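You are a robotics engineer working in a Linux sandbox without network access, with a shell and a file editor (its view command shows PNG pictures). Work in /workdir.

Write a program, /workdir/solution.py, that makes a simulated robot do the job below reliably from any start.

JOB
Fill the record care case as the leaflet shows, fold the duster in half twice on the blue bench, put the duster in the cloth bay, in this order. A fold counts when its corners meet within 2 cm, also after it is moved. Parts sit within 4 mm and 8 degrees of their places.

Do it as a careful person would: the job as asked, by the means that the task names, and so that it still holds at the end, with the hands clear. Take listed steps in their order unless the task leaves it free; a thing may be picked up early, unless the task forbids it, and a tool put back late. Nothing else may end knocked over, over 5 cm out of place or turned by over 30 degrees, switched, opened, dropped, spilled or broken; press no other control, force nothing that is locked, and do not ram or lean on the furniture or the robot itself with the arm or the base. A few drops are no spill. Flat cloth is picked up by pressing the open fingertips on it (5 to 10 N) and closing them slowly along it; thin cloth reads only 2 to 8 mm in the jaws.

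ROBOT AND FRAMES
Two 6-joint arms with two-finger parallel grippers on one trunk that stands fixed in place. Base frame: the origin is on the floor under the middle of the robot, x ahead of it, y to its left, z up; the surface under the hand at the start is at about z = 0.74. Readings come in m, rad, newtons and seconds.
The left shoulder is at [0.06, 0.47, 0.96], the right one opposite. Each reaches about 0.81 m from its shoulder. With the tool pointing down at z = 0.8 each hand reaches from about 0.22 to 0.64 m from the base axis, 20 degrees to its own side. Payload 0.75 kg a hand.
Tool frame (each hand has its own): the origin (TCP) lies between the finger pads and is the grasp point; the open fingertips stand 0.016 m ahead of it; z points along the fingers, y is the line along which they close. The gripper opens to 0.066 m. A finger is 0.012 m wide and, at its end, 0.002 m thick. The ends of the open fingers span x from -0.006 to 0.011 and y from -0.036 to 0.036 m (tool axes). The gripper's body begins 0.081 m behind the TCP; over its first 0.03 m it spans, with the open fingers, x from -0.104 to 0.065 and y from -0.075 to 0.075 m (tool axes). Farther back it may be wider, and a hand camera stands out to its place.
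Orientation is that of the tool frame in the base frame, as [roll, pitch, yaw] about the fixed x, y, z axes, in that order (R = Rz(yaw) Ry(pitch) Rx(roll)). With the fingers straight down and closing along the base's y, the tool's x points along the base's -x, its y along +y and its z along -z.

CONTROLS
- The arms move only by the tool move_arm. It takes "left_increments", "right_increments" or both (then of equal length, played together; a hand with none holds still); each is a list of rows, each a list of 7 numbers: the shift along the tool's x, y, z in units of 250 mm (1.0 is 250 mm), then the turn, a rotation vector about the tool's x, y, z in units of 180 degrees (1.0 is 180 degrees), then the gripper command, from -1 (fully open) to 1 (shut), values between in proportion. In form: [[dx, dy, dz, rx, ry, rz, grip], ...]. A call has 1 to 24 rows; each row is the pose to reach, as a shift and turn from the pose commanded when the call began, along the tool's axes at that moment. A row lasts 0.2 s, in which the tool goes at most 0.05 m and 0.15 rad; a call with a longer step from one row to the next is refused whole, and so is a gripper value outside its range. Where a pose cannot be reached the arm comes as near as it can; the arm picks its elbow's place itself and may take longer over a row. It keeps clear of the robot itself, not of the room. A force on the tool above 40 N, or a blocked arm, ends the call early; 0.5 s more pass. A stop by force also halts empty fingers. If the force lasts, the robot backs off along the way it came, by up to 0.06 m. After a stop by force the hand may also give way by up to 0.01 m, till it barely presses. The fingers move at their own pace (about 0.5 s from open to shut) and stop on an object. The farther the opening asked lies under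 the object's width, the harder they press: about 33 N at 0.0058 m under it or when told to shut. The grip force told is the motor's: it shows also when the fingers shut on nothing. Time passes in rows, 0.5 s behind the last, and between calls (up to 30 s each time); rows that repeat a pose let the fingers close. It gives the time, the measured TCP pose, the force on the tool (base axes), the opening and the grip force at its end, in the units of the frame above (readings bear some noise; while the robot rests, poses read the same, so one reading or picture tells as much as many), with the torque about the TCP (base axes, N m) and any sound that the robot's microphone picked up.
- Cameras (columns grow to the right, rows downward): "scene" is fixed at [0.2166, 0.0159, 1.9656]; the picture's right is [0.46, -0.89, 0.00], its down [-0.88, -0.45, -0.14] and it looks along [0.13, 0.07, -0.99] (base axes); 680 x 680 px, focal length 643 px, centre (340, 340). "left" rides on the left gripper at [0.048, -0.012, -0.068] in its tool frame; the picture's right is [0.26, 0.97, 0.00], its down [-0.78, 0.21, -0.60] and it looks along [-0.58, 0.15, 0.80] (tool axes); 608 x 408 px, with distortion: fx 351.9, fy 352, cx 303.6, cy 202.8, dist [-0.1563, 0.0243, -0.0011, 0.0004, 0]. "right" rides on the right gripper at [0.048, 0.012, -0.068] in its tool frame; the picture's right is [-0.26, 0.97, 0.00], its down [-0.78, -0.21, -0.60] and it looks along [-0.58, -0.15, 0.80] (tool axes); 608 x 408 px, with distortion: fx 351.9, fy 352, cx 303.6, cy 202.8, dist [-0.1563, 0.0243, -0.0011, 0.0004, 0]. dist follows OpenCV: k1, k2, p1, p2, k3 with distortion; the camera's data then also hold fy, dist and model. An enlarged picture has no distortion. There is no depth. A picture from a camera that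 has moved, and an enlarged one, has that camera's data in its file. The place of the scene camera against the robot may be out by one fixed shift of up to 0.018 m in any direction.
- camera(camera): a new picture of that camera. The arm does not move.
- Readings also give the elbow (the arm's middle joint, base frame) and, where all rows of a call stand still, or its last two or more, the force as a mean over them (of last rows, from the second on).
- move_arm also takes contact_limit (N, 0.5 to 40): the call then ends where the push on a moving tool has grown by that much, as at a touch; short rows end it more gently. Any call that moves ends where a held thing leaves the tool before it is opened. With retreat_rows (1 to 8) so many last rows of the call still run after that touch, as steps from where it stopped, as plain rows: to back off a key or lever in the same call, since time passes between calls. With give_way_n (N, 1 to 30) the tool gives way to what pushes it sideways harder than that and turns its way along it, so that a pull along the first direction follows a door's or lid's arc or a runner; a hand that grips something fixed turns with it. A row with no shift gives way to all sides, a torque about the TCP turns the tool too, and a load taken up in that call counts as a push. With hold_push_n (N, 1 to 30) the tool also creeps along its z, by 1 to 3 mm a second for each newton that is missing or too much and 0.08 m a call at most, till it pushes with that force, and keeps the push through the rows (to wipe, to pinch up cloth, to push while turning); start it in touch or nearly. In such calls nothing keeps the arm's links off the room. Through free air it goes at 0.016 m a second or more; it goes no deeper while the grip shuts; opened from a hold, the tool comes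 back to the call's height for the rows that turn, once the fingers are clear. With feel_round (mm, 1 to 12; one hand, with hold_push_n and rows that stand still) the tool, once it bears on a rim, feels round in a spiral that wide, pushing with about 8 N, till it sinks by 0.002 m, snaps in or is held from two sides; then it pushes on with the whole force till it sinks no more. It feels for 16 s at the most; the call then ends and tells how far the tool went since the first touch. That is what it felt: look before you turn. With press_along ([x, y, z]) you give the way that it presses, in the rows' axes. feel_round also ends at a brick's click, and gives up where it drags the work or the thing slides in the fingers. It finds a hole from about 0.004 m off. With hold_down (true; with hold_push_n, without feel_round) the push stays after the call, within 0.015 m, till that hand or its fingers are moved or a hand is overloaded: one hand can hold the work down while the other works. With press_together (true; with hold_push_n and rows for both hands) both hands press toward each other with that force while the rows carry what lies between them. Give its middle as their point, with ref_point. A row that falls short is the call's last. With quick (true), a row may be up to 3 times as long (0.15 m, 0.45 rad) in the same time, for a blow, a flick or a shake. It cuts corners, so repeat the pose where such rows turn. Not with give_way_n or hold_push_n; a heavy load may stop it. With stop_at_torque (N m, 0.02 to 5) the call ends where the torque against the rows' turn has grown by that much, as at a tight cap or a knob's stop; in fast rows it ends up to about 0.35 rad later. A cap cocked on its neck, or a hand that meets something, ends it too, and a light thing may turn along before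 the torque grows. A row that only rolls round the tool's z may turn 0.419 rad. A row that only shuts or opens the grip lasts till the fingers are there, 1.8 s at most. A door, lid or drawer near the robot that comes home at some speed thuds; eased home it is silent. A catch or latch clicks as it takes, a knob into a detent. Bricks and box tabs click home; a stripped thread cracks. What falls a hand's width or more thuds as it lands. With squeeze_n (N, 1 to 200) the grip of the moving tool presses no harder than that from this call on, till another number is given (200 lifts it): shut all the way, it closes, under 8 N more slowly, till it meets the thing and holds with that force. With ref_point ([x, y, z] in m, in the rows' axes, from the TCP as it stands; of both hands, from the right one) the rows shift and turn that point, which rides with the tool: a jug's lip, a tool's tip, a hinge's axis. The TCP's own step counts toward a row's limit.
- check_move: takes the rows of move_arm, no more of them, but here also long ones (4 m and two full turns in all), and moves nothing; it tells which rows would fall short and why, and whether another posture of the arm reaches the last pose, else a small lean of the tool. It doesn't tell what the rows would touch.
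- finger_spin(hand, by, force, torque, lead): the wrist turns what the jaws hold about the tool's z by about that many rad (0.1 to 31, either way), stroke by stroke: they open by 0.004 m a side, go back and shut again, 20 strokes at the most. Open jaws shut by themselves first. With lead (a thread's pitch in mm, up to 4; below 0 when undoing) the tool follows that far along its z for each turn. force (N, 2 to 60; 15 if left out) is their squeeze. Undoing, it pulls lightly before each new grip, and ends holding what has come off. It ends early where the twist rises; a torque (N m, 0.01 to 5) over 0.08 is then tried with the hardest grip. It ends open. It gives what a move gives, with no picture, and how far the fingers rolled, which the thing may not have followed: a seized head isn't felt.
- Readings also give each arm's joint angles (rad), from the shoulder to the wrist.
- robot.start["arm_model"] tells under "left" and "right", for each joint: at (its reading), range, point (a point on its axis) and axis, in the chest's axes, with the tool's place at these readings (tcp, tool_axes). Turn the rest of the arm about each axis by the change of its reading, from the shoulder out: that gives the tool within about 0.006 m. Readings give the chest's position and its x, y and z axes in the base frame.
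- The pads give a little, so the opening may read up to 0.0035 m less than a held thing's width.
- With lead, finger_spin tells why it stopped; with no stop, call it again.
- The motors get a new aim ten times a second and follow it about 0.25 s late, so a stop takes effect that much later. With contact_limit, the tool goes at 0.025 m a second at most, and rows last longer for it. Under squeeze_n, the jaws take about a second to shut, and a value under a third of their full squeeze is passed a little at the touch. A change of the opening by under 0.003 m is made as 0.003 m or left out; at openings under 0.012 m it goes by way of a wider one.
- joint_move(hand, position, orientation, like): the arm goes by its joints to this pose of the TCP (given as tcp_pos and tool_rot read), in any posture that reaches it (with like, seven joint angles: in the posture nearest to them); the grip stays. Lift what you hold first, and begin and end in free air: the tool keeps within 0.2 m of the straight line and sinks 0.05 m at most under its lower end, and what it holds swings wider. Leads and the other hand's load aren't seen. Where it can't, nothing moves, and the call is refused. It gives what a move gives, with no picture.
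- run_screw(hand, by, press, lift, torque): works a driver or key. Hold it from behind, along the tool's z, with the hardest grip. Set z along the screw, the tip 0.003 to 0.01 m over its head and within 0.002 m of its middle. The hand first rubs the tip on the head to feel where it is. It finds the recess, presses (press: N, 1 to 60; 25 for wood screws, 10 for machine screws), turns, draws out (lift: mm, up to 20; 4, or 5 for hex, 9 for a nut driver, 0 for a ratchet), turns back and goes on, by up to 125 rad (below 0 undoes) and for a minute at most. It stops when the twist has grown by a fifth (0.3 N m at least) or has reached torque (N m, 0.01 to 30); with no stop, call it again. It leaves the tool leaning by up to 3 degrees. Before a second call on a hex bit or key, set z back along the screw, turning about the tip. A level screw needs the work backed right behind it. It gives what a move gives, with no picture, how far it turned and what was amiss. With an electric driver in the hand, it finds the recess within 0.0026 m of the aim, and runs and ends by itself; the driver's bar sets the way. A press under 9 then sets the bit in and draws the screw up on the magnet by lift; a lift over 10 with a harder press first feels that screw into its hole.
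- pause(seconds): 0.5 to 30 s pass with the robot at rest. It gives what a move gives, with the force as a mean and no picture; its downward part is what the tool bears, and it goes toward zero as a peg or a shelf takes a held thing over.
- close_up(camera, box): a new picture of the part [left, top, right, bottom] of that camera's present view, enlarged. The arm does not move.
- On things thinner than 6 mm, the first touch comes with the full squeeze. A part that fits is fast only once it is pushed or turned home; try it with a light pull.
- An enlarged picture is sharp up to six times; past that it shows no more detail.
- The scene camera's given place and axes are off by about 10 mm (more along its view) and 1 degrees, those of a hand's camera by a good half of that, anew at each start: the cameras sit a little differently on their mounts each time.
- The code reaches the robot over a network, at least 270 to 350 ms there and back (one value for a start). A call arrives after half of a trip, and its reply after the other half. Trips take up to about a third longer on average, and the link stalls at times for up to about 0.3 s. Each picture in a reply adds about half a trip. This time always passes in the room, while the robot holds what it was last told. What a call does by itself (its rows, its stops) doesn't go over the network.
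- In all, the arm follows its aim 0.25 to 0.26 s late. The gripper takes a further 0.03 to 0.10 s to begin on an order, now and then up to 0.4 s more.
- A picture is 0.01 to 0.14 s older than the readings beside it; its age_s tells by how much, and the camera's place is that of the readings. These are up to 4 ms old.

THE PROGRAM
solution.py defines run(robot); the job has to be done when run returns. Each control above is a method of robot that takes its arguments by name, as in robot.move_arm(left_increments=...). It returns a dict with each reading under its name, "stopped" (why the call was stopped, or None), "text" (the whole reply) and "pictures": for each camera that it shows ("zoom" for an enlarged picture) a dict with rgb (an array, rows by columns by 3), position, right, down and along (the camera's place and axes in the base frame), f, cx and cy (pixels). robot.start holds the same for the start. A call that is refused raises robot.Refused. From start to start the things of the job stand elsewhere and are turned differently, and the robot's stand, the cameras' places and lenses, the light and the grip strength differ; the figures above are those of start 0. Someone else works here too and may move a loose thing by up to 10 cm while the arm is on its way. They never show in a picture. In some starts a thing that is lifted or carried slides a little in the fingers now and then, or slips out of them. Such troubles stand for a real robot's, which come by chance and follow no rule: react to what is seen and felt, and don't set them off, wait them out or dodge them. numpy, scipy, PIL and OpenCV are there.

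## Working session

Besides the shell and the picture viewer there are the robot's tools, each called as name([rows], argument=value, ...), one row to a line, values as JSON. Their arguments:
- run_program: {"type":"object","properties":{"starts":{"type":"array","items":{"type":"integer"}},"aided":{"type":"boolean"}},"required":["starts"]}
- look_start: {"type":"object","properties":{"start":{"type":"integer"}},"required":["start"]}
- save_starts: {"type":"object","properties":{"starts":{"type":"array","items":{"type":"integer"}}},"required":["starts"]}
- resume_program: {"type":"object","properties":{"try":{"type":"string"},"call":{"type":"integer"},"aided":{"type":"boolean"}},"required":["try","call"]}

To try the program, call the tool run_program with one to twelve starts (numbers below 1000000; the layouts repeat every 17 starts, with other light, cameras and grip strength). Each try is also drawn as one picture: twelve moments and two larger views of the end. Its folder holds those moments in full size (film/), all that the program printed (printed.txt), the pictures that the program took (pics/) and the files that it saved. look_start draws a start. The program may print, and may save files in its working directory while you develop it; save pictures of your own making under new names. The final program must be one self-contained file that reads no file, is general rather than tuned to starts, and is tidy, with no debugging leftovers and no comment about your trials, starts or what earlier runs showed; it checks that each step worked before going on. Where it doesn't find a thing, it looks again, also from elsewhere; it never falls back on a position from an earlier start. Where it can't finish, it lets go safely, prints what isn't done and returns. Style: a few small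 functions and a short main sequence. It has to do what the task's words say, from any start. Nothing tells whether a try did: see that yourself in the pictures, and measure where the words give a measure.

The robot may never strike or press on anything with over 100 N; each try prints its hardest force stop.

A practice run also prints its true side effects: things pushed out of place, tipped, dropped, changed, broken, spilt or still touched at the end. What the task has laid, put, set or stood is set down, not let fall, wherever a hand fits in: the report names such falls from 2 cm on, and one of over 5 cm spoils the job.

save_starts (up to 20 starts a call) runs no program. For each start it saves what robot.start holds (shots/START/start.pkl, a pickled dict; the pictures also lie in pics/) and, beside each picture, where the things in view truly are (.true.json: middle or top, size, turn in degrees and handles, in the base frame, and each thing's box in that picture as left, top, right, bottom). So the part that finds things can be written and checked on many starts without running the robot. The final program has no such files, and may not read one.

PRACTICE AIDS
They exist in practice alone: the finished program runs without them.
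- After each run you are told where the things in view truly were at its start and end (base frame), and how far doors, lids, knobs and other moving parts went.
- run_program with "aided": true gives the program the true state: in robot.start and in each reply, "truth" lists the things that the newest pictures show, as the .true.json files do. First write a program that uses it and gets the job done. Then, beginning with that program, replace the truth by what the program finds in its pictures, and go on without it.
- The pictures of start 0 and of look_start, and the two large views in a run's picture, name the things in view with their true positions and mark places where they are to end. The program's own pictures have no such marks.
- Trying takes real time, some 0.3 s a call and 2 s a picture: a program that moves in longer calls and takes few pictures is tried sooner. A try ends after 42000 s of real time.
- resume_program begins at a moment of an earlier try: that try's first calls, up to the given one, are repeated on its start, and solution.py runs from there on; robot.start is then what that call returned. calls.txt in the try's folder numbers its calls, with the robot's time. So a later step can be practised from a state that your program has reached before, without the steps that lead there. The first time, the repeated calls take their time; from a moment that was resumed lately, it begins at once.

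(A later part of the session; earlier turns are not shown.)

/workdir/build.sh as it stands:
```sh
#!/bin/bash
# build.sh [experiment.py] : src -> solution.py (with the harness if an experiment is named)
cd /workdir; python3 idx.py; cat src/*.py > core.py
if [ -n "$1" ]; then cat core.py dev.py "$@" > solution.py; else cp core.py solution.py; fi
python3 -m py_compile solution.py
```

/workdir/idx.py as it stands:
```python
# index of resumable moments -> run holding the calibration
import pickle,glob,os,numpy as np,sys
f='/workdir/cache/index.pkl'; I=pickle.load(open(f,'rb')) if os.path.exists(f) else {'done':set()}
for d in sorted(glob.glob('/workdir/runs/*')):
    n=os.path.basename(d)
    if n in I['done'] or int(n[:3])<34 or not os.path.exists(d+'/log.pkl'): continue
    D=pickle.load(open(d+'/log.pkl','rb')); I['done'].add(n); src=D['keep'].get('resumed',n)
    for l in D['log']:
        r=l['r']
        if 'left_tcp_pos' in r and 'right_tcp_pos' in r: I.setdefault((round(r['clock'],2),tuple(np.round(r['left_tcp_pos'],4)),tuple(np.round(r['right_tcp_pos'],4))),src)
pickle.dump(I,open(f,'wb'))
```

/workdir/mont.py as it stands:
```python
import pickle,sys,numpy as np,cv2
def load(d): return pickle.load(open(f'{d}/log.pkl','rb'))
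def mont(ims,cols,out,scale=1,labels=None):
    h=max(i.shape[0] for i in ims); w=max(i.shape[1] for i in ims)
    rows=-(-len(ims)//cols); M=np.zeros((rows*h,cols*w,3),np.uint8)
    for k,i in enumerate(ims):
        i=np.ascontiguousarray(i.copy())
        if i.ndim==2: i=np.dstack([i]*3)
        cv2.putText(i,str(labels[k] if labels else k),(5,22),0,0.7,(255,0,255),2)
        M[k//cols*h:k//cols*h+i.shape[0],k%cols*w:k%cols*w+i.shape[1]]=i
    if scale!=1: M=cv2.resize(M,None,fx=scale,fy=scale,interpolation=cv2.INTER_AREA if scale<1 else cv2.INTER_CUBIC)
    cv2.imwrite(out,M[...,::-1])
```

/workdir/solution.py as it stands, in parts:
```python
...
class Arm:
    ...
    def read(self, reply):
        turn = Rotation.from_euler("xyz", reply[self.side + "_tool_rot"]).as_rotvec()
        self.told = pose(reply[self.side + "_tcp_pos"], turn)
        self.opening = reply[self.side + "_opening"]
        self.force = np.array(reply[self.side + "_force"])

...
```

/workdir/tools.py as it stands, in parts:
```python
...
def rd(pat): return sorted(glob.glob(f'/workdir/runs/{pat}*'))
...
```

```bash
cd /workdir && cat src/40_plan.py src/35_scene.py
```

```text
# ---------------------------------------------------------------- planning a move

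EASE = 0.003  # how far each finger opens to let go
PAD = np.array([0.0025, 0, 0.016])  # between the fingertips
BODY = np.vstack([  # the undersides of the rail, the motor and the camera, in the tool frame
    grid(np.linspace(-0.03, 0.034, 7), np.linspace(-0.075, 0.075, 15), [-0.065]),
    grid(np.linspace(-0.105, -0.04, 7), np.linspace(-0.075, 0.075, 15), [-0.081]),
    grid([-0.105, 0.065], np.linspace(-0.075, 0.075, 15), [-0.081, -0.11]),
    grid([0.045, 0.056, 0.067], np.linspace(-0.025, 0.025, 5), [-0.066])])


@cache
def hand_points(opening):
    """Points all over the gripper, in the tool frame."""
    points = [BODY]
    for share in np.linspace(0, 1, 11) ** 1.3:
        half = np.array([0.0085 + 0.0215 * share, 0.0015 + 0.0125 * share])
        ring = np.vstack([outline(half, 0, 0.007)[0], grid((-1, 1), (-1, 1)) * half]) + (PAD[0], opening / 2 + half[1])
        points += [lift(ring * (1, side), PAD[2] - 0.061 * share) for side in (-1, 1)]
    return np.vstack(points)


def hand_room(scene, T, opening, part):
    """How far the gripper at T stays from everything but this part."""
    points = apply(T, hand_points(round(opening, 3)))
    return min(scene.clearance(points, [part]), points[:len(BODY), 2].min() - BENCH - FLOOR)


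def crowding(room):
    return np.inf if room < 0.0015 else 60 * max(0.009 - room, 0) + 2 * max(0.03 - room, 0)


def strain(arm, T):
    """How awkward it is for the arm to work at T and above it."""
    if not (arm.reaches(T) and arm.reaches(raised(T, 0.05))):
        return np.inf
    q = arm.joints(T)
    return 0.1 * q[3] ** 2 + 0.02 * q[5] ** 2 + max(0.95 - q[2], 0) + max(0.7 - q[2], 0) + max(0.6 - q[4], 0)


def effort(arm, T, part):
    """How hard it is for the shoulder to lift the part at T."""
    torque = moments(arm.joints(T) + arm.errors[:6], part.load)[1]
    return np.inf if torque > 11.2 else max(torque - 10.2, 0)


Grasp = namedtuple("Grasp", "cost arm T opening held")  # held: the part in the tool frame once the jaws are shut
Move = namedtuple("Move", "cost part grasp goal put")  # put: the step that takes it to its goal


def lying(place):
    return place[2, 2] < 0.7


def grasp_pose(part, place, yaw, tilt, along, low):
    """Tool pose with the fingertips no nearer than low to the part's foot, and clear of what it lies on."""
    touch = part.width / 2 - 0.007 if lying(place) else min(0.008, (part.band[1] - low) / 2)
    height = low + touch * np.cos(tilt) + 0.0085 * abs(np.sin(tilt))
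    return place @ tool((along, 0, height), yaw, tilt) @ pose((0, 0, touch) - PAD)


def grasps(scene, arms, part, direct, lifting=True):
    """The ways to take a part where it is, the best first. As they shut, the jaws turn it by the skew.

    The tilt counts from the part's own axis, so that one which lies is taken from its top end if that can be done.
    """
    place, found = scene.places[part], []
    alongs = (0, -0.014, 0.014, -0.027, 0.027) if part.long else (0,)
    skews = (0,) if part.round else (0, -0.15, 0.15) if direct else (0, -0.15, 0.15, -0.3, 0.3, -0.45, 0.45)
    gaps = (0.009, 0.0055, EASE) if scene.astray(part) else (0.009, 0.0055)
    tilts = np.arange(0, 0.5 if direct else 2.4 if lying(place) else 0.92, 0.06)
    low = part.band[0] if direct or part.band[0] > 0.015 or scene.astray(part) else part.band[0] - 0.005
    for arm, turn, along, skew, sign in product(arms, range(part.symmetry), alongs, skews, (1, -1)[:1 + lying(place)]):
        yaw, known = 2 * np.pi * turn / part.symmetry, len(found)
        for tilt in sign * tilts:
            T = grasp_pose(part, place, yaw + skew, tilt, along, low)
            if T[2, 2] > -0.55 or abs(T[2, 1]) > 0.25 or len(found) >= known + 6:
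                continue
            cost = strain(arm, T) + abs(tilt) + 1.2 * abs(skew) + 10 * abs(along) + (effort(arm, T, part) if lifting else 0)
            cost += 0.3 * sum(np.linalg.norm(twist(inv(T) @ other) / np.repeat([0.015, 0.4], 3)) < 1 for other in scene.failed)
            for gap in gaps if cost < np.inf else ():
                opening = min(part.width / np.cos(skew) + 0.035 * abs(np.tan(skew)) + 2 * gap, OPEN)
                room = hand_room(scene, T, opening, part)
                if room > min(gap / 2, 0.003):
                    held = inv(grasp_pose(part, place, yaw, tilt, along, low)) @ place
                    found.append(Grasp(cost + crowding(room) + 40 * (0.009 - gap) + 2 * abs(T[2, 1]), arm, T, opening, held))
    return sorted(found, key=lambda grasp: grasp.cost)


def best_move(scene, part, options, goals, limit, put):
    """The best grasp and pose to set the part down at, below a limit of cost; goals are pairs of cost and pose."""
    best = Move(limit, part, None, None, put)
    for grasp, (cost, goal) in product(options[:40], goals):
        cost += grasp.cost
        if cost < best.cost and np.linalg.norm(goal[:2, 3] - grasp.arm.foot[:2, 3]) < 0.76:
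            T = goal @ inv(grasp.held)
            cost += strain(grasp.arm, T) + effort(grasp.arm, T, part)
            cost += crowding(hand_room(scene, T, part.width + 2 * EASE, part)) if cost < best.cost else 0
            best = Move(cost, part, grasp, goal, put) if cost < best.cost else best
    return best


def best_drag(scene, arms, part):
    """The best way to slide a part that is too heavy to lift where it stands toward the arm."""
    place, best = scene.places[part], Move(-0.008, part, None, None, drag)
    body = apply(place, part.mesh[:, ::3].reshape(-1, 3))
    for grasp, angle in product(grasps(scene, arms, part, False, False)[:24], np.arange(-1.2, 1.21, 0.15)):
        inward = np.r_[grasp.arm.foot[:2, 3] - place[:2, 3], 0]
        awkward = 0.005 * grasp.cost + 0.02 * max(1 - grasp.arm.joints(grasp.T)[2], 0)
        for length in np.arange(0.01, 0.2, 0.01):
            shift = pose(apply(flat(0, 0, 0, angle), length * unit(inward)))
            room = min(hand_room(scene, shift @ grasp.T, part.width + 2 * EASE, part), scene.clearance(apply(shift, body), [part]) - 0.004)
            if room < 0.006 or not grasp.arm.reaches(shift @ grasp.T):
                break
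            awkward = max(awkward, 0.012 - room)
            cost = awkward + 0.05 * length + max(np.linalg.norm(inward - shift[:3, 3]), 0.56) - np.linalg.norm(inward)
            best = Move(cost, part, grasp, shift @ place, drag) if cost < best.cost else best
    return best


def turned(place, count):
    return [place @ flat(0, 0, 0, 2 * np.pi * k / count) for k in range(count)]


def resting_places(scene, arms, part):
    """Free places in the bay and on the bench, cheapest where the arm next to the pockets can take the part well.

    One that lies can also be laid down again, with its top toward that arm.
    """
    shoulder = min((arm.foot[:3, 3] for arm in arms), key=lambda s: np.linalg.norm(s - scene.pocket(part)[:3, 3]))
    bay = apply(scene.case, lift(grid(*[np.linspace(-0.054, 0.054, 5)] * 2) + BAY[0], FLOOR))
    place, goals = scene.places[part], []
    in_bay = within(BAY, apply(inv(scene.case), place[:3, 3])) > 0 and not scene.astray(part)
    for spot in scene.bare if in_bay else np.vstack([bay, scene.bare]):
        room = scene.clearance(spot[None] + (0, 0, 0.005), [part]) - part.size
        far, way = (np.linalg.norm((spot - point)[:2]) for point in (shoulder, place[:3, 3]))
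        if room > 0.012 and way > 0.04 and 0.33 < far < 0.65:
            cost = 8 * max(0.05 - room, 0) + 6 * max(far - 0.54, 0) + way + 0.3 * (spot[2] > BENCH)
            goals += [(cost, T) for T in turned(pose(spot), 18)]
            if lying(place) and room > 0.09:
                stance = pose(spot, (0, 0, bearing(spot - shoulder) - np.pi / 2))
                goals += [(cost + 3 + abs(yaw), stance @ flat(0, 0, 0, yaw) @ next(part.stances(False))) for yaw in (0, -0.5, 0.5)]
    return sorted(goals, key=lambda goal: goal[0])


def in_the_way(scene, arms, part):
    """The loose part that stands most in the way: of the best grasp on this one, or else in the bay."""
    alone = copy(scene)
    alone.places = {other: T for other, T in scene.places.items() if other is part or scene.seated(other)}
    options, others = grasps(alone, arms, part, False, False), set(scene.places) - set(alone.places)
    if not (options and others):
        raise Unfinished("the %s is out of reach" % part.name)
    needed = apply(scene.case, [(*BAY[0], RIM)]) if grasps(scene, arms, part, False) else apply(options[0].T, hand_points(OPEN))
    return min(others, key=lambda other: other.distance(apply(inv(scene.places[other]), needed)).min())


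def plan_move(scene, arms, part):
    """The next move: the part to its pocket, else to a better place, else one that is in its way to another place."""
    pockets = [(0, T) for T in turned(scene.pocket(part), part.symmetry)]
    direct = best_move(scene, part, grasps(scene, arms, part, True), pockets, np.inf, insert)
    for _ in range(3):
        if direct.cost < 1.0:
            return direct
        moves = [best_drag(scene, arms, part)] if part.load > 2 and support(scene.case, scene.places[part][:3, 3]) == BENCH else []
        moves += [best_move(scene, part, grasps(scene, arms, part, False), resting_places(scene, arms, part), direct.cost - 0.5, set_down), direct]
        for move in moves:
            if move.grasp:
                return move
        part = in_the_way(scene, arms, part)
    raise Unfinished("there is no room for the hand at the %s" % part.name)


# ---------------------------------------------------------------- what stands where

SURE, LIKELY = 1.1, 0.85  # least match for a part to count as seen: anywhere, and where it is expected
UPRIGHT = np.cos(np.radians(8))


def hide(view, points, hidden=1):
    """Mark what lies in and just round these points' outline as not seen, or as seen."""
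    pixels = np.clip(view.project(points.reshape(-1, 3)), -3000, 3000).astype(np.int32)
    hull = cv2.convexHull(pixels)
    cv2.fillConvexPoly(view.hidden, hull, hidden)
    cv2.polylines(view.hidden, [hull], True, hidden, 5 if hidden else 13)


def without(view, places):
    """A copy of the view in which these parts are blanked out."""
    other = copy(view)
    other.hidden = view.hidden.copy()
    for part, T in places.items():
        hide(other, apply(T, part.mesh))
    return other


def shows_bench(view, points):
    """Whether the view shows the bare bench at a table of points."""
    pixels = view.project(points)
    return (np.abs(view.tints(pixels)) < (0.08, 0.08, 0.4)).all(-1) & view.shows(pixels)


def blue_map(view, xs, ys):
    return shows_bench(view, lift(grid(xs, ys), BENCH).reshape(len(xs), len(ys), 3)).astype(np.uint8)


def bench_edge(view, case):
    """How far ahead of the robot the bench begins."""
    xs = np.arange(0.1, 0.5, 0.002)
    blue = cv2.morphologyEx(blue_map(view, xs, case[1, 3] + np.arange(-0.2, 0.7, 0.004)), cv2.MORPH_OPEN, np.ones((7, 5)))
    return np.quantile(xs[blue.argmax(0)][blue.any(0)], 0.7)


class Scene:
    """The case, the parts and the leaflet, as the fixed camera shows them once it is levelled on the case."""

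    def __init__(self, robot):
        self.robot, self.places = robot, {}
        self.failed = []  # grasps that have come to nothing
        self.whole = self.latest = View(robot.camera(camera="scene")["pictures"]["scene"])
        guess = match_case(self.whole, (0.45, -0.1), 0.45, np.radians(np.arange(-180, 180, 4)))
        view = self.zoom(guess[:3, 3], 0.23)
        seen, share, _ = fit_case(view, guess, sigma=(0.02, 0.02, 0.02, 0.02, 0.02, 0.1))
        if share < 0.6:
            raise Unfinished("the case was not found")
        self.case = flat(seen[0, 3], seen[1, 3], BENCH, heading(seen))
        self.whole.T = self.case @ inv(seen) @ view.T
        self.edge = bench_edge(self.whole, self.case)

    def zoom(self, point, half):
        """An enlarged picture of what lies within half of a point."""
        size = np.array(self.whole.rgb.shape[1::-1])
        reach = min(half * self.whole.focal[0] / np.linalg.norm(point - self.whole.T[:3, 3]), size.min() / 2 - 2)
        middle = np.clip(self.whole.project(np.asarray(point)), reach, size - reach)
        box = np.r_[middle - reach, middle + reach].round().astype(int).tolist()
        view = View(self.robot.close_up(camera="scene", box=box)["pictures"]["zoom"])
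        view.T = self.whole.T
        return view

    def pocket(self, part):
        return self.case @ flat(*POCKETS[part.name][0], FLOOR, np.pi / 2)

    def seated(self, part):
        if part not in self.places:
            return False
        off = inv(self.pocket(part)) @ self.places[part]
        return np.linalg.norm(off[:3, 3]) < 0.0035 and off[2, 2] > UPRIGHT and (part.round or np.cos(part.symmetry * heading(off)) > 0.85)

    def astray(self, part):
        """Whether it has toppled, or rests on the foam or on a wall of the case."""
        T = inv(self.case) @ self.places[part]
        free = max(outside(CASE, 0, T[:3, 3]), within(BAY, T[:3, 3])) > part.width / 2 - 0.003
        return not self.seated(part) and not (free and T[2, 2] > UPRIGHT)

    def find_case(self, view):
        """Follow the case if it has been moved, with the parts in it."""
        planar, before = (0.01, 0.01, 1e-5, 1e-5, 1e-5, 0.05), self.case
        case, share, _ = fit_case(without(view, self.places), before, planar, (6, 4, 2.5, 1.5))
        if share < 0.6:
            guess = match_case(view, before[:2, 3], 0.16, heading(before) + np.radians(np.arange(-60, 61, 3)))
            case, share, _ = fit_case(view, guess, planar)
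        if share < 0.4:
            raise Unfinished("the case was not found")
        self.case = case
        for part, T in self.places.items():
            if support(before, T[:3, 3]) > BENCH:
                self.places[part] = case @ inv(before) @ T

    def find_leaflet(self, view):
        """The outline of the leaflet on the bench: the largest patch of paper beyond the case."""
        cell, self.leaflet = 0.004, None
        xs, ys = np.arange(0.3, 1.0, cell), self.case[1, 3] + np.arange(-0.6, 0.6, cell)
        points = lift(grid(xs, ys), BENCH)
        pixels = view.project(points).reshape(len(xs), len(ys), 2)
        tints = view.tints(pixels)
        paper = (tints[..., 2] > 0.25) & (np.abs(tints[..., :2] - (0.2, -0.25)) < (0.1, 0.15)).all(-1) & view.shows(pixels)
        paper &= (outside(CASE, 0.04, apply(inv(self.case), points)) > 0).reshape(paper.shape)
        paper = cv2.morphologyEx(paper.astype(np.uint8), cv2.MORPH_CLOSE, np.ones((3, 3)))
        cv2.drawContours(paper, cv2.findContours(paper, cv2.RETR_EXTERNAL, cv2.CHAIN_APPROX_NONE)[0], -1, 1, -1)
        paper = cv2.morphologyEx(paper, cv2.MORPH_OPEN, cv2.getStructuringElement(cv2.MORPH_ELLIPSE, (13, 13)))
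        patches = cv2.findContours(paper, cv2.RETR_EXTERNAL, cv2.CHAIN_APPROX_NONE)[0]
        if patches:
            self.leaflet = ConvexHull(max(patches, key=cv2.contourArea)[:, 0, ::-1] * cell + (xs[0], ys[0])).equations

    def find_bare(self, view):
        """Spots with nothing but blue bench round them."""
        cell = 0.004
        xs, ys = np.arange(0.2, 0.75, cell), self.case[1, 3] + np.arange(-0.5, 0.5, cell)
        blue = cv2.erode(blue_map(view, xs, ys), np.ones((21, 21)), borderValue=0)
        self.bare = lift(grid(xs[::6], ys[::6]), BENCH)[blue[::6, ::6].ravel() > 0]

    def off_leaflet(self, points):
        return np.ones(len(points)) if self.leaflet is None else (lift(points[:, :2], 1) @ self.leaflet.T).max(1)

    def unblocked(self, view, part, T):
        """The view without the other parts that stand nearer to its camera than this one does at T."""
        def far(place):
            return np.linalg.norm((place - view.T)[:2, 3])

        return without(view, {other: place for other, place in self.places.items() if other is not part and far(place) < far(T)})

    def find_part(self, view, part):
        """Its pose, looked for where it was, then upright elsewhere, then toppled; None if it is not seen."""
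        others = {other: T for other, T in self.places.items() if other is not part}

        def free(points):
            gaps = [np.linalg.norm(points[:, :2] - apply(T, other.middle)[:2], axis=1) - 0.015 for other, T in others.items()]
            return np.min(gaps + [self.off_leaflet(points)], axis=0) > 0

        def fit(T, tilt=1e-5):
            sunk = T[2, 2] > 0.9 and within(TRAY, apply(inv(self.case), T[:3, 3])) > 0 and T[2, 3] < BENCH + FOAM - 0.003
            return fit_part(self.unblocked(view, part, T), part.sunk() if sunk else part, T, 0.001 if sunk else 0.006, tilt)

        if self.seated(part) and fit(self.places[part])[1] > LIKELY:
            return self.places[part]
        fits = [fit(self.places[part])] if part in self.places else []
        for upright, tilt in ((True, 1e-5), (False, 0.15)):
            if not any(match > SURE for _, match in fits):
                fits += [fit(T, tilt) for T in search_part(view, part, self.case, free, upright)]
        T, match = max(fits, key=lambda pair: pair[1], default=(None, 0))
        expected = part in self.places and np.linalg.norm((T - self.places[part])[:3, 3]) < 0.008
        return T if match > (LIKELY if expected else SURE) else None

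    def find_parts(self, view, parts):
        """Note where these parts are; gives those that the view does not show."""
        missing = []
        for part in parts:
            T = self.find_part(view, part)
            if T is None:
                missing.append(part)
            else:
                self.places[part] = T
        return missing

    def clearance(self, points, ignore=()):
        """The least distance from these points to the case's walls, the leaflet and the parts."""
        local = apply(inv(self.case), points)
        walls = np.max([outside(CASE, 0, local), within(TRAY, local), within(BAY, local), local[:, 2] - RIM], axis=0)
        gaps = [walls.min(), (self.off_leaflet(points) + 0.3 * local[:, 2]).min() - 0.008]
        return min(gaps + [part.distance(apply(inv(T), points)).min() for part, T in self.places.items() if part not in ignore])
```

```bash
cd /workdir && ./build.sh && wc -l solution.py && python3 -c "import ast;ast.parse(open('solution.py').read())" && grep -n "truth\|open(\|note(" solution.py; cp solution.py bak/solution_177.py; cat sc.sh; df -h . | tail -1
```

```text
1822 solution.py
#!/bin/bash
# sc.sh RUN : cloth summary
for d in /workdir/runs/$1*; do echo "== $(basename $d) packing: $(grep -c PLAN $d/notes.txt) moves, $(grep -c 'SINK False' $d/notes.txt) misses, retries: $(grep 'RETRY' $d/notes.txt | grep -v 'RETRY cloth' | sed -E 's/.*RETRY //; s/Retry\(//; s/ open.*//' | cut -c1-50 | tr '\n' ';')"
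sed -n '/PACKED/,$p' $d/notes.txt | grep -E "^\[.*(PACKED|slide|pinched|TRUE|RETRY|REPLY|IN_BAY|DONE)" | grep -v "left the tool" | awk '/slide/{s=1; printf "slide; "; next} /TRUE/&&s{s=0; next} {print}' | sed -E "s/^\[([0-9]+) [0-9]+\]/\1/; s/TRUE (released|END) .* d /\1 /; s/[(),']//g; s/  +/ /g" | cut -c1-100 | tr '\n' ';'; echo; grep -E "Error|\.Unfinished|\.Retry" $d/notes.txt | cut -c1-150; done
/dev/vda        252G   14G   68G  18% /
```

run_program(starts=[218,219,220,221,222,223,224,225,226,227,228,229])

```text
start 218: the program ran to its end; ended at 1030 s after 417 calls; force stops 0; side effects: none; picture: runs/177_start218/film.png
truly, at the start (base frame, m): wash bottle middle [0.625, -0.058, 0.788], turned -72.0 degrees; stylus fluid bottle middle [0.605, -0.256, 0.771], turned -117.0 degrees; stylus brush middle [0.532, -0.353, 0.761], turned -94.0 degrees; record weight middle [0.547, -0.085, 0.762], turned -90.0 degrees; single adapter middle [0.579, -0.168, 0.754], turned -84.0 degrees; bubble level middle [0.556, -0.245, 0.753], turned -100.0 degrees; record brush middle [0.548, 0.014, 0.755], turned -105.0 degrees; spare stylus pod middle [0.616, -0.315, 0.756], turned -105.0 degrees; duster middle [0.47, 0.271, 0.742], its own corners [[0.301, 0.39, 0.741], [0.341, 0.115, 0.741], [0.637, 0.146, 0.741], [0.594, 0.439, 0.741]], 98% lying open; blue bench top [0.625, 0.1, 0.74], turned -90.0 degrees; cloth bay top [0.4, -0.071, 0.746], turned -90.0 degrees; record care case middle [0.4, -0.155, 0.755], turned -90.0 degrees
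truly, at the end (base frame, m): wash bottle middle [0.466, -0.201, 0.794], turned 19.0 degrees; stylus fluid bottle middle [0.468, -0.256, 0.777], turned -146.0 degrees; stylus brush middle [0.468, -0.308, 0.767], turned 27.0 degrees; record weight middle [0.402, -0.203, 0.768], turned -59.0 degrees; single adapter middle [0.401, -0.263, 0.76], turned -23.0 degrees; bubble level middle [0.4, -0.312, 0.759], turned 6.0 degrees; record brush middle [0.334, -0.225, 0.761], turned -90.0 degrees; spare stylus pod middle [0.335, -0.309, 0.762], turned -90.0 degrees; duster middle [0.411, -0.079, 0.748], its own corners [[0.493, -0.024, 0.747], [0.493, -0.024, 0.75], [0.495, -0.021, 0.749], [0.493, -0.022, 0.748]], 26% lying open; blue bench top [0.625, 0.1, 0.74], turned -90.0 degrees; cloth bay top [0.4, -0.07, 0.746], turned -90.0 degrees

start 219: the program ran to its end; ended at 1034 s after 414 calls; force stops 0; side effects: none; picture: runs/177_start219/film.png
truly, at the start (base frame, m): wash bottle middle [0.535, -0.074, 0.788], turned -87.0 degrees; stylus fluid bottle middle [0.601, -0.242, 0.771], turned -55.0 degrees; stylus brush middle [0.53, -0.347, 0.761], turned -104.0 degrees; record weight middle [0.599, -0.072, 0.762], turned -87.0 degrees; single adapter middle [0.55, -0.168, 0.754], turned -98.0 degrees; bubble level middle [0.639, -0.189, 0.753], turned -92.0 degrees; record brush middle [0.595, 0.032, 0.755], turned -62.0 degrees; spare stylus pod middle [0.613, -0.309, 0.756], turned -64.0 degrees; duster middle [0.47, 0.271, 0.742], its own corners [[0.301, 0.39, 0.741], [0.341, 0.115, 0.741], [0.637, 0.146, 0.741], [0.594, 0.438, 0.741]], 98% lying open; blue bench top [0.625, 0.1, 0.74], turned -90.0 degrees; cloth bay top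 [0.4, -0.071, 0.746], turned -90.0 degrees; record care case middle [0.4, -0.155, 0.755], turned -90.0 degrees
truly, at the end (base frame, m): wash bottle middle [0.465, -0.201, 0.794], turned -101.0 degrees; stylus fluid bottle middle [0.467, -0.257, 0.777], turned -85.0 degrees; stylus brush middle [0.465, -0.308, 0.767], turned 8.0 degrees; record weight middle [0.399, -0.205, 0.768], turned -39.0 degrees; single adapter middle [0.4, -0.264, 0.76], turned -22.0 degrees; bubble level middle [0.4, -0.313, 0.759], turned 133.0 degrees; record brush middle [0.335, -0.225, 0.761], turned -90.0 degrees; spare stylus pod middle [0.335, -0.308, 0.762], turned 0.0 degrees; duster middle [0.41, -0.08, 0.748], its own corners [[0.493, -0.026, 0.747], [0.492, -0.026, 0.75], [0.494, -0.023, 0.749], [0.493, -0.024, 0.747]], 26% lying open; blue bench top [0.625, 0.1, 0.74], turned -90.0 degrees; cloth bay top [0.4, -0.071, 0.746], turned -90.0 degrees

start 220: the program ran to its end; ended at 1190 s after 474 calls; force stops 0; side effects: none; picture: runs/177_start220/film.png
truly, at the start (base frame, m): wash bottle middle [0.649, -0.145, 0.788], turned -81.0 degrees; stylus fluid bottle middle [0.598, -0.219, 0.771], turned -103.0 degrees; stylus brush middle [0.595, -0.339, 0.761], turned -55.0 degrees; record weight middle [0.63, -0.061, 0.762], turned -107.0 degrees; single adapter middle [0.55, -0.142, 0.754], turned -84.0 degrees; bubble level middle [0.562, -0.269, 0.753], turned -77.0 degrees; record brush middle [0.574, 0.05, 0.755], turned -65.0 degrees; spare stylus pod middle [0.635, -0.287, 0.756], turned -115.0 degrees; duster middle [0.47, 0.271, 0.742], its own corners [[0.301, 0.39, 0.741], [0.341, 0.115, 0.741], [0.637, 0.146, 0.741],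 [0.594, 0.438, 0.741]], 98% lying open; blue bench top [0.625, 0.1, 0.74], turned -90.0 degrees; cloth bay top [0.4, -0.071, 0.746], turned -90.0 degrees; record care case middle [0.4, -0.155, 0.755], turned -90.0 degrees
truly, at the end (base frame, m): wash bottle middle [0.468, -0.201, 0.794], turned -21.0 degrees; stylus fluid bottle middle [0.469, -0.255, 0.777], turned -118.0 degrees; stylus brush middle [0.469, -0.307, 0.767], turned 34.0 degrees; record weight middle [0.403, -0.203, 0.768], turned -77.0 degrees; single adapter middle [0.402, -0.262, 0.76], turned -24.0 degrees; bubble level middle [0.403, -0.313, 0.759], turned -17.0 degrees; record brush middle [0.336, -0.225, 0.761], turned -90.0 degrees; spare stylus pod middle [0.336, -0.309, 0.762], turned 90.0 degrees; duster middle [0.394, -0.061, 0.751], its own corners [[0.451, 0.019, 0.747], [0.449, 0.019, 0.749], [0.449, 0.021, 0.748], [0.447, 0.02, 0.747]], 25% lying open; blue bench top [0.625, 0.1, 0.74], turned -90.0 degrees; cloth bay top [0.401, -0.07, 0.746], turned -90.0 degrees

start 221: the program ran to its end; ended at 1048 s after 419 calls; force stops 0; side effects: none; picture: runs/177_start221/film.png
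truly, at the start (base frame, m): wash bottle middle [0.678, -0.133, 0.788], turned -106.0 degrees; stylus fluid bottle middle [0.601, -0.178, 0.771], turned -86.0 degrees; stylus brush middle [0.559, -0.227, 0.761], turned -109.0 degrees; record weight middle [0.553, -0.098, 0.762], turned -86.0 degrees; single adapter middle [0.544, -0.159, 0.754], turned -90.0 degrees; bubble level middle [0.65, -0.189, 0.753], turned -57.0 degrees; record brush middle [0.554, 0.023, 0.755], turned -112.0 degrees; spare stylus pod middle [0.63, -0.328, 0.756], turned -48.0 degrees; duster middle [0.47, 0.271, 0.742], its own corners [[0.301, 0.39, 0.741], [0.341, 0.115, 0.741], [0.637, 0.146, 0.741], [0.594, 0.438, 0.741]], 98% lying open; blue bench top [0.625, 0.1, 0.74], turned -90.0 degrees; cloth bay top [0.4, -0.071, 0.746], turned -90.0 degrees; record care case middle [0.4, -0.155, 0.755], turned -90.0 degrees
truly, at the end (base frame, m): wash bottle middle [0.468, -0.2, 0.794], turned -150.0 degrees; stylus fluid bottle middle [0.467, -0.256, 0.777], turned -116.0 degrees; stylus brush middle [0.466, -0.308, 0.767], turned -31.0 degrees; record weight middle [0.401, -0.203, 0.768], turned -86.0 degrees; single adapter middle [0.402, -0.264, 0.76], turned -28.0 degrees; bubble level middle [0.402, -0.312, 0.759], turned -147.0 degrees; record brush middle [0.336, -0.224, 0.761], turned -90.0 degrees; spare stylus pod middle [0.335, -0.309, 0.762], turned -180.0 degrees; duster middle [0.412, -0.078, 0.748], its own corners [[0.493, -0.022, 0.747], [0.494, -0.022, 0.75], [0.495, -0.02, 0.749], [0.493, -0.02, 0.748]], 26% lying open; blue bench top [0.625, 0.1, 0.74], turned -90.0 degrees; cloth bay top [0.401, -0.07, 0.746], turned -90.0 degrees

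start 222: the program ran to its end; ended at 393 s after 159 calls; force stops 0; side effects: none; picture: runs/177_start222/film.png
truly, at the start (base frame, m): wash bottle middle [0.651, -0.145, 0.788], turned -109.0 degrees; stylus fluid bottle middle [0.596, -0.24, 0.771], turned -86.0 degrees; stylus brush middle [0.539, -0.373, 0.761], turned -102.0 degrees; record weight middle [0.619, -0.073, 0.762], turned -94.0 degrees; single adapter middle [0.542, -0.129, 0.754], turned -108.0 degrees; bubble level middle [0.643, -0.209, 0.753], turned -93.0 degrees; record brush middle [0.581, 0.018, 0.755], turned -45.0 degrees; spare stylus pod middle [0.547, -0.258, 0.756], turned -78.0 degrees; duster middle [0.47, 0.271, 0.742], its own corners [[0.301, 0.39, 0.741], [0.341, 0.115, 0.741], [0.637, 0.146, 0.741], [0.594, 0.438, 0.741]], 98% lying open; blue bench top [0.625, 0.1, 0.74], turned -90.0 degrees; cloth bay top [0.4, -0.071, 0.746], turned -90.0 degrees; record care case middle [0.4, -0.155, 0.755], turned -90.0 degrees
truly, at the end (base frame, m): wash bottle middle [0.651, -0.145, 0.788], turned -109.0 degrees; stylus fluid bottle middle [0.596, -0.24, 0.771], turned -86.0 degrees; stylus brush middle [0.539, -0.373, 0.761], turned -102.0 degrees; record weight middle [0.4, -0.205, 0.768], turned -64.0 degrees; single adapter middle [0.399, -0.264, 0.76], turned -48.0 degrees; bubble level middle [0.4, -0.312, 0.759], turned 146.0 degrees; record brush middle [0.601, -0.06, 0.755], turned -45.0 degrees; spare stylus pod middle [0.334, -0.309, 0.762], turned 0.0 degrees; duster middle [0.47, 0.271, 0.742], its own corners [[0.301, 0.39, 0.741], [0.341, 0.115, 0.741], [0.637, 0.146, 0.741], [0.594, 0.438, 0.741]], 98% lying open; blue bench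 top [0.625, 0.1, 0.74], turned -90.0 degrees; cloth bay top [0.4, -0.071, 0.746], turned -90.0 degrees
Stopped: the record brush is out of reach. Not done: fill the case; fold the duster twice; put the duster in its bay.

start 223: the program ran to its end; ended at 1081 s after 442 calls; force stops 0; side effects: none; picture: runs/177_start223/film.png
truly, at the start (base frame, m): wash bottle middle [0.595, -0.103, 0.788], turned -98.0 degrees; stylus fluid bottle middle [0.651, -0.128, 0.771], turned -69.0 degrees; stylus brush middle [0.581, -0.349, 0.761], turned -61.0 degrees; record weight middle [0.64, -0.028, 0.762], turned -97.0 degrees; single adapter middle [0.561, -0.18, 0.754], turned -74.0 degrees; bubble level middle [0.638, -0.187, 0.753], turned -108.0 degrees; record brush middle [0.568, 0.007, 0.755], turned -88.0 degrees; spare stylus pod middle [0.586, -0.261, 0.756], turned -70.0 degrees; duster middle [0.47, 0.271, 0.742], its own corners [[0.301, 0.39, 0.741], [0.341, 0.115, 0.741], [0.637, 0.146, 0.741], [0.594, 0.438, 0.741]], 98% lying open; blue bench top [0.625, 0.1, 0.74], turned -90.0 degrees; cloth bay top [0.4, -0.071, 0.746], turned -90.0 degrees; record care case middle [0.4, -0.155, 0.755], turned -90.0 degrees
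truly, at the end (base frame, m): wash bottle middle [0.468, -0.2, 0.794], turned -98.0 degrees; stylus fluid bottle middle [0.467, -0.255, 0.777], turned -129.0 degrees; stylus brush middle [0.468, -0.308, 0.767], turned 59.0 degrees; record weight middle [0.401, -0.204, 0.768], turned -97.0 degrees; single adapter middle [0.401, -0.263, 0.76], turned -15.0 degrees; bubble level middle [0.401, -0.312, 0.759], turned 131.0 degrees; record brush middle [0.336, -0.223, 0.761], turned -90.0 degrees; spare stylus pod middle [0.335, -0.308, 0.762], turned 0.0 degrees; duster middle [0.392, -0.068, 0.751], its own corners [[0.446, 0.01, 0.747], [0.45, 0.01, 0.749], [0.448, 0.009, 0.749], [0.449, 0.01, 0.747]], 24% lying open; blue bench top [0.625, 0.1, 0.74], turned -90.0 degrees; cloth bay top [0.4, -0.07, 0.746], turned -90.0 degrees

start 224: the program ran to its end; ended at 1031 s after 408 calls; force stops 0; side effects: none; picture: runs/177_start224/film.png
truly, at the start (base frame, m): wash bottle middle [0.613, -0.144, 0.788], turned -91.0 degrees; stylus fluid bottle middle [0.612, -0.245, 0.771], turned -79.0 degrees; stylus brush middle [0.549, -0.333, 0.761], turned -105.0 degrees; record weight middle [0.571, -0.071, 0.762], turned -89.0 degrees; single adapter middle [0.557, -0.194, 0.754], turned -79.0 degrees; bubble level middle [0.56, -0.271, 0.753], turned -114.0 degrees; record brush middle [0.599, 0.037, 0.755], turned -92.0 degrees; spare stylus pod middle [0.618, -0.326, 0.756], turned -89.0 degrees; duster middle [0.47, 0.271, 0.742], its own corners [[0.301, 0.39, 0.741], [0.341, 0.115, 0.741], [0.637, 0.146, 0.741], [0.594, 0.438, 0.741]], 98% lying open; blue bench top [0.625, 0.1, 0.74], turned -90.0 degrees; cloth bay top [0.4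, -0.071, 0.746], turned -90.0 degrees; record care case middle [0.4, -0.155, 0.755], turned -90.0 degrees
truly, at the end (base frame, m): wash bottle middle [0.466, -0.202, 0.794], turned -47.0 degrees; stylus fluid bottle middle [0.466, -0.258, 0.777], turned -79.0 degrees; stylus brush middle [0.466, -0.309, 0.767], turned -15.0 degrees; record weight middle [0.4, -0.204, 0.768], turned -44.0 degrees; single adapter middle [0.401, -0.264, 0.76], turned 11.0 degrees; bubble level middle [0.4, -0.313, 0.759], turned -23.0 degrees; record brush middle [0.334, -0.225, 0.761], turned 90.0 degrees; spare stylus pod middle [0.333, -0.309, 0.762], turned -180.0 degrees; duster middle [0.402, -0.068, 0.748], its own corners [[0.48, -0.002, 0.747], [0.474, -0.001, 0.749], [0.475, 0.001, 0.748], [0.477, -0.001, 0.747]], 26% lying open; blue bench top [0.625, 0.1, 0.74], turned -90.0 degrees; cloth bay top [0.4, -0.071, 0.746], turned -90.0 degrees

start 225: the program ran to its end; ended at 1081 s after 446 calls; force stops 0; side effects: none; picture: runs/177_start225/film.png
truly, at the start (base frame, m): wash bottle middle [0.652, -0.155, 0.788], turned -71.0 degrees; stylus fluid bottle middle [0.707, -0.162, 0.771], turned -68.0 degrees; stylus brush middle [0.587, -0.321, 0.761], turned -76.0 degrees; record weight middle [0.635, -0.061, 0.762], turned -55.0 degrees; single adapter middle [0.554, -0.172, 0.754], turned -95.0 degrees; bubble level middle [0.549, -0.273, 0.753], turned -105.0 degrees; record brush middle [0.542, -0.004, 0.755], turned -98.0 degrees; spare stylus pod middle [0.631, -0.255, 0.756], turned -56.0 degrees; duster middle [0.47, 0.271, 0.742], its own corners [[0.301, 0.39, 0.741], [0.341, 0.115, 0.741], [0.637, 0.146, 0.741],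 [0.594, 0.439, 0.741]], 98% lying open; blue bench top [0.625, 0.1, 0.74], turned -90.0 degrees; cloth bay top [0.4, -0.071, 0.746], turned -90.0 degrees; record care case middle [0.4, -0.155, 0.755], turned -90.0 degrees
truly, at the end (base frame, m): wash bottle middle [0.469, -0.2, 0.794], turned 5.0 degrees; stylus fluid bottle middle [0.468, -0.255, 0.777], turned -9.0 degrees; stylus brush middle [0.468, -0.307, 0.767], turned -45.0 degrees; record weight middle [0.402, -0.202, 0.768], turned -24.0 degrees; single adapter middle [0.403, -0.263, 0.76], turned -17.0 degrees; bubble level middle [0.402, -0.312, 0.759], turned -45.0 degrees; record brush middle [0.336, -0.223, 0.761], turned -90.0 degrees; spare stylus pod middle [0.336, -0.307, 0.762], turned -179.0 degrees; duster middle [0.389, -0.048, 0.749], its own corners [[0.446, 0.025, 0.767], [0.442, 0.023, 0.771], [0.444, 0.025, 0.771], [0.444, 0.025, 0.769]], 26% lying open; blue bench top [0.625, 0.1, 0.74], turned -90.0 degrees; cloth bay top [0.401, -0.07, 0.746], turned -90.0 degrees

start 226: the program ran to its end; ended at 1051 s after 407 calls; force stops 0; side effects: none; picture: runs/177_start226/film.png
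truly, at the start (base frame, m): wash bottle middle [0.644, -0.158, 0.788], turned -56.0 degrees; stylus fluid bottle middle [0.667, -0.229, 0.771], turned -64.0 degrees; stylus brush middle [0.55, -0.337, 0.761], turned -75.0 degrees; record weight middle [0.561, -0.075, 0.762], turned -99.0 degrees; single adapter middle [0.563, -0.152, 0.754], turned -68.0 degrees; bubble level middle [0.612, -0.238, 0.753], turned -85.0 degrees; record brush middle [0.574, 0.059, 0.755], turned -74.0 degrees; spare stylus pod middle [0.642, -0.331, 0.756], turned -52.0 degrees; duster middle [0.47, 0.271, 0.742], its own corners [[0.301, 0.39, 0.741], [0.341, 0.115, 0.741], [0.637, 0.146, 0.741], [0.594, 0.438, 0.741]], 98% lying open; blue bench top [0.625, 0.1, 0.74], turned -90.0 degrees; cloth bay top [0.4, -0.071, 0.746], turned -90.0 degrees; record care case middle [0.4, -0.155, 0.755], turned -90.0 degrees
truly, at the end (base frame, m): wash bottle middle [0.465, -0.201, 0.794], turned -100.0 degrees; stylus fluid bottle middle [0.466, -0.256, 0.777], turned -124.0 degrees; stylus brush middle [0.467, -0.308, 0.767], turned 13.0 degrees; record weight middle [0.399, -0.205, 0.768], turned -72.0 degrees; single adapter middle [0.4, -0.264, 0.76], turned -26.0 degrees; bubble level middle [0.401, -0.313, 0.759], turned 155.0 degrees; record brush middle [0.335, -0.225, 0.761], turned -90.0 degrees; spare stylus pod middle [0.335, -0.308, 0.762], turned 180.0 degrees; duster middle [0.392, -0.06, 0.752], its own corners [[0.449, 0.021, 0.747], [0.443, 0.019, 0.749], [0.446, 0.022, 0.748], [0.446, 0.021, 0.747]], 23% lying open; blue bench top [0.625, 0.1, 0.74], turned -90.0 degrees; cloth bay top [0.4, -0.071, 0.746], turned -90.0 degrees

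start 227: the program ran to its end; ended at 1189 s after 468 calls; force stops 0; side effects: none; picture: runs/177_start227/film.png
truly, at the start (base frame, m): wash bottle middle [0.654, -0.119, 0.788], turned -104.0 degrees; stylus fluid bottle middle [0.691, -0.204, 0.771], turned -108.0 degrees; stylus brush middle [0.551, -0.305, 0.761], turned -102.0 degrees; record weight middle [0.633, -0.049, 0.762], turned -87.0 degrees; single adapter middle [0.566, -0.147, 0.754], turned -69.0 degrees; bubble level middle [0.608, -0.239, 0.753], turned -111.0 degrees; record brush middle [0.545, -0.042, 0.755], turned -100.0 degrees; spare stylus pod middle [0.548, -0.225, 0.756], turned -54.0 degrees; duster middle [0.47, 0.271, 0.742], its own corners [[0.301, 0.39, 0.741], [0.341, 0.115, 0.741], [0.637, 0.146, 0.741], [0.594, 0.438, 0.741]], 98% lying open; blue bench top [0.625, 0.1, 0.74], turned -90.0 degrees; cloth bay top [0.4, -0.071, 0.746], turned -90.0 degrees; record care case middle [0.4, -0.155, 0.755], turned -90.0 degrees
truly, at the end (base frame, m): wash bottle middle [0.469, -0.199, 0.794], turned -135.0 degrees; stylus fluid bottle middle [0.47, -0.255, 0.777], turned -169.0 degrees; stylus brush middle [0.47, -0.307, 0.767], turned -12.0 degrees; record weight middle [0.404, -0.204, 0.768], turned -86.0 degrees; single adapter middle [0.404, -0.264, 0.76], turned -9.0 degrees; bubble level middle [0.404, -0.312, 0.759], turned 143.0 degrees; record brush middle [0.337, -0.225, 0.761], turned -89.0 degrees; spare stylus pod middle [0.337, -0.309, 0.762], turned 1.0 degrees; duster middle [0.411, -0.075, 0.748], its own corners [[0.488, -0.015, 0.747], [0.491, -0.015, 0.75], [0.491, -0.012, 0.748], [0.488, -0.012, 0.747]], 26% lying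 open; blue bench top [0.625, 0.1, 0.74], turned -90.0 degrees; cloth bay top [0.402, -0.07, 0.746], turned -89.0 degrees

start 228: the program ran to its end; ended at 934 s after 369 calls; force stops 0; side effects: none; picture: runs/177_start228/film.png
truly, at the start (base frame, m): wash bottle middle [0.683, -0.301, 0.788], turned -70.0 degrees; stylus fluid bottle middle [0.623, -0.301, 0.771], turned -59.0 degrees; stylus brush middle [0.65, -0.492, 0.761], turned -99.0 degrees; record weight middle [0.635, -0.212, 0.762], turned -78.0 degrees; single adapter middle [0.541, -0.311, 0.754], turned -95.0 degrees; bubble level middle [0.613, -0.451, 0.753], turned -89.0 degrees; record brush middle [0.543, -0.22, 0.755], turned -88.0 degrees; spare stylus pod middle [0.684, -0.413, 0.756], turned -61.0 degrees; duster middle [0.47, 0.071, 0.742], its own corners [[0.301, 0.19, 0.741], [0.341, -0.085, 0.741], [0.637, -0.054, 0.741], [0.594, 0.238, 0.741]], 98% lying open; blue bench top [0.625, -0.1, 0.74], turned -90.0 degrees; cloth bay top [0.4, -0.271, 0.746], turned -90.0 degrees; record care case middle [0.4, -0.355, 0.755], turned -90.0 degrees
truly, at the end (base frame, m): wash bottle middle [0.465, -0.401, 0.794], turned -131.0 degrees; stylus fluid bottle middle [0.465, -0.457, 0.777], turned -90.0 degrees; stylus brush middle [0.465, -0.509, 0.767], turned 170.0 degrees; record weight middle [0.401, -0.404, 0.768], turned 12.0 degrees; single adapter middle [0.399, -0.464, 0.76], turned -156.0 degrees; bubble level middle [0.4, -0.513, 0.759], turned -154.0 degrees; record brush middle [0.334, -0.424, 0.761], turned -90.0 degrees; spare stylus pod middle [0.334, -0.509, 0.762], turned 2.0 degrees; duster middle [0.402, -0.272, 0.748], its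 own corners [[0.479, -0.206, 0.747], [0.474, -0.205, 0.749], [0.475, -0.203, 0.748], [0.477, -0.205, 0.747]], 26% lying open; blue bench top [0.625, -0.1, 0.74], turned -90.0 degrees; cloth bay top [0.4, -0.271, 0.746], turned -90.0 degrees; record care case middle [0.4, -0.355, 0.755], turned -90.0 degrees

start 229: the program ran to its end; ended at 1003 s after 393 calls; force stops 0; side effects: none; picture: runs/177_start229/film.png
truly, at the start (base frame, m): wash bottle middle [0.616, -0.142, 0.788], turned -70.0 degrees; stylus fluid bottle middle [0.6, -0.244, 0.771], turned -57.0 degrees; stylus brush middle [0.507, -0.371, 0.761], turned -93.0 degrees; record weight middle [0.55, -0.088, 0.762], turned -85.0 degrees; single adapter middle [0.551, -0.167, 0.754], turned -82.0 degrees; bubble level middle [0.548, -0.248, 0.753], turned -85.0 degrees; record brush middle [0.567, 0.009, 0.755], turned -91.0 degrees; spare stylus pod middle [0.62, -0.322, 0.756], turned -108.0 degrees; duster middle [0.47, 0.271, 0.742], its own corners [[0.301, 0.39, 0.741], [0.341, 0.115, 0.741], [0.637, 0.146, 0.741], [0.594, 0.438, 0.741]], 98% lying open; blue bench top [0.625, 0.1, 0.74], turned -90.0 degrees; cloth bay top [0.4, -0.071, 0.746], turned -90.0 degrees; record care case middle [0.4, -0.155, 0.755], turned -90.0 degrees
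truly, at the end (base frame, m): wash bottle middle [0.465, -0.201, 0.794], turned -101.0 degrees; stylus fluid bottle middle [0.467, -0.257, 0.777], turned -58.0 degrees; stylus brush middle [0.466, -0.31, 0.767], turned 61.0 degrees; record weight middle [0.401, -0.203, 0.768], turned -40.0 degrees; single adapter middle [0.401, -0.264, 0.76], turned -39.0 degrees; bubble level middle [0.4, -0.313, 0.759], turned 9.0 degrees; record brush middle [0.335, -0.224, 0.761], turned 90.0 degrees; spare stylus pod middle [0.333, -0.309, 0.762], turned 90.0 degrees; duster middle [0.399, -0.064, 0.751], its own corners [[0.461, 0.011, 0.747], [0.464, 0.01, 0.75], [0.463, 0.012, 0.748], [0.46, 0.012, 0.747]], 24% lying open; blue bench top [0.625, 0.1, 0.74], turned -90.0 degrees; cloth bay top [0.4, -0.071, 0.746], turned -90.0 degrees
```

```bash
cd /workdir; cat endp.py; python3 endp.py 4 177
```

```text
# endp.py cols RUN... : the hand camera's last view of the bay as a map
import sys,re
from tools import *
ims=[];lab=[]
for d in sum([rd(p) for p in sys.argv[2:]],[]):
    t=open(d+'/notes.txt').read(); m=re.findall(r"\[(\d+) \d+\] IN_BAY",t)
    if not m: continue
    D=load(d); n=max(v['n'] for v in D['views'] if v['n']<int(m[-1]) and v['meta']['f']<400); v=view(d,n); c=D['keep']['case']
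    im,_=v.top_view(c[0,3]+np.arange(0.13,-0.13,-0.0008),c[1,3]+np.arange(0.22,-0.04,-0.0008),BENCH+0.012)
    ims.append(im.clip(0,255).astype(np.uint8)); lab.append(d.split('/')[-1].replace('start',''))
mont(ims,int(sys.argv[1]),'v/a.png',labels=lab,scale=1)Traceback (most recent call last):
  File "/workdir/endp.py", line 6, in <module>
    t=open(d+'/notes.txt').read(); m=re.findall(r"\[(\d+) \d+\] IN_BAY",t)
      ~~~~^^^^^^^^^^^^^^^^
FileNotFoundError: [Errno 2] No such file or directory: '/workdir/runs/177_start218/notes.txt'
```

View /workdir/v/a.png

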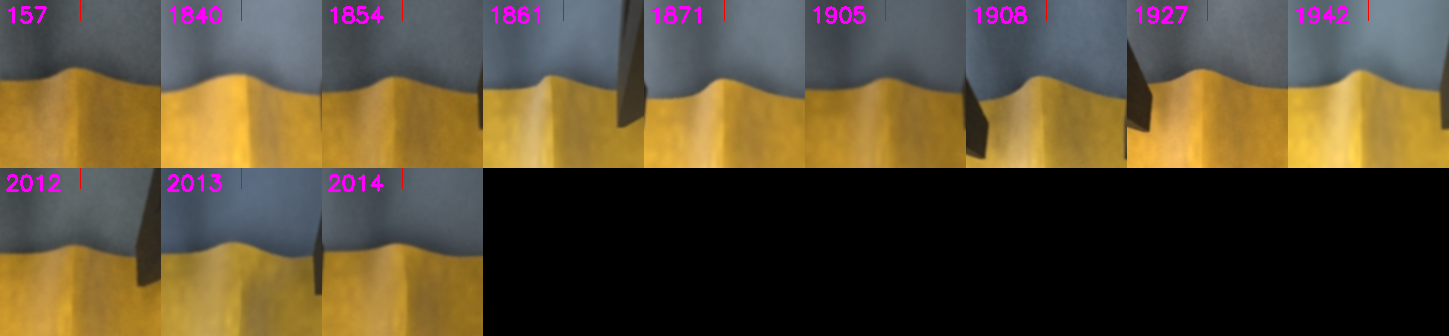

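```bash
cd /workdir && cat lp.py; python3 lp.py 4 300 177 1 1
```

```text
# lp.py cols height RUN first last : the last pictures of a clean run (counted from the end)
import sys
from tools import *
H=int(sys.argv[2]); d=rd(sys.argv[3])[-1]
fs=sorted(glob.glob(d+'/pics/*.png'),key=lambda f:int(os.path.basename(f).split('_')[0]))[-int(sys.argv[4]):][:int(sys.argv[5])]
ims=[cv2.imread(f)[...,::-1] for f in fs]
mont([cv2.resize(im,(H*im.shape[1]//im.shape[0],H),interpolation=cv2.INTER_AREA) for im in ims],int(sys.argv[1]),'v/a.png',labels=[os.path.basename(f)[:-4] for f in fs],scale=1)
```

View /workdir/v/a.png

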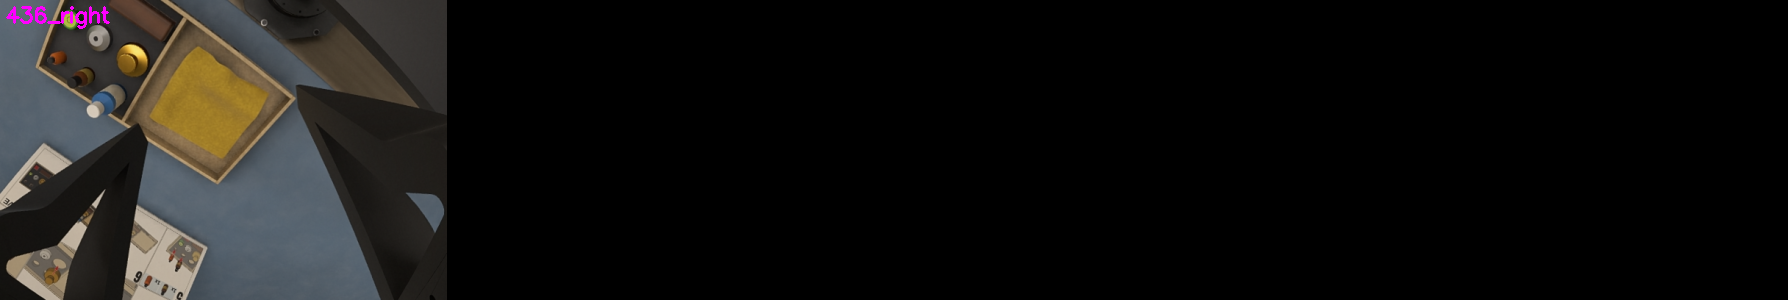

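```bash
cd /workdir && cat > la.py <<'E'
# la.py RUN : the last picture of each clean run, cropped
import sys
from tools import *
ims=[];lab=[]
for d in rd(sys.argv[1]):
    f=sorted(glob.glob(d+'/pics/*.png'),key=lambda f:int(os.path.basename(f).split('_')[0]))[-1]
    im=cv2.imread(f)[...,::-1]
    if im.shape[0]==408: im=im[0:280,90:440]
    ims.append(cv2.resize(im,(437,350),interpolation=cv2.INTER_CUBIC)); lab.append(d.split('start')[-1])
mont(ims,4,'v/a.png',labels=lab,scale=1)
E
python3 la.py 177
```

```text
(no output)
```

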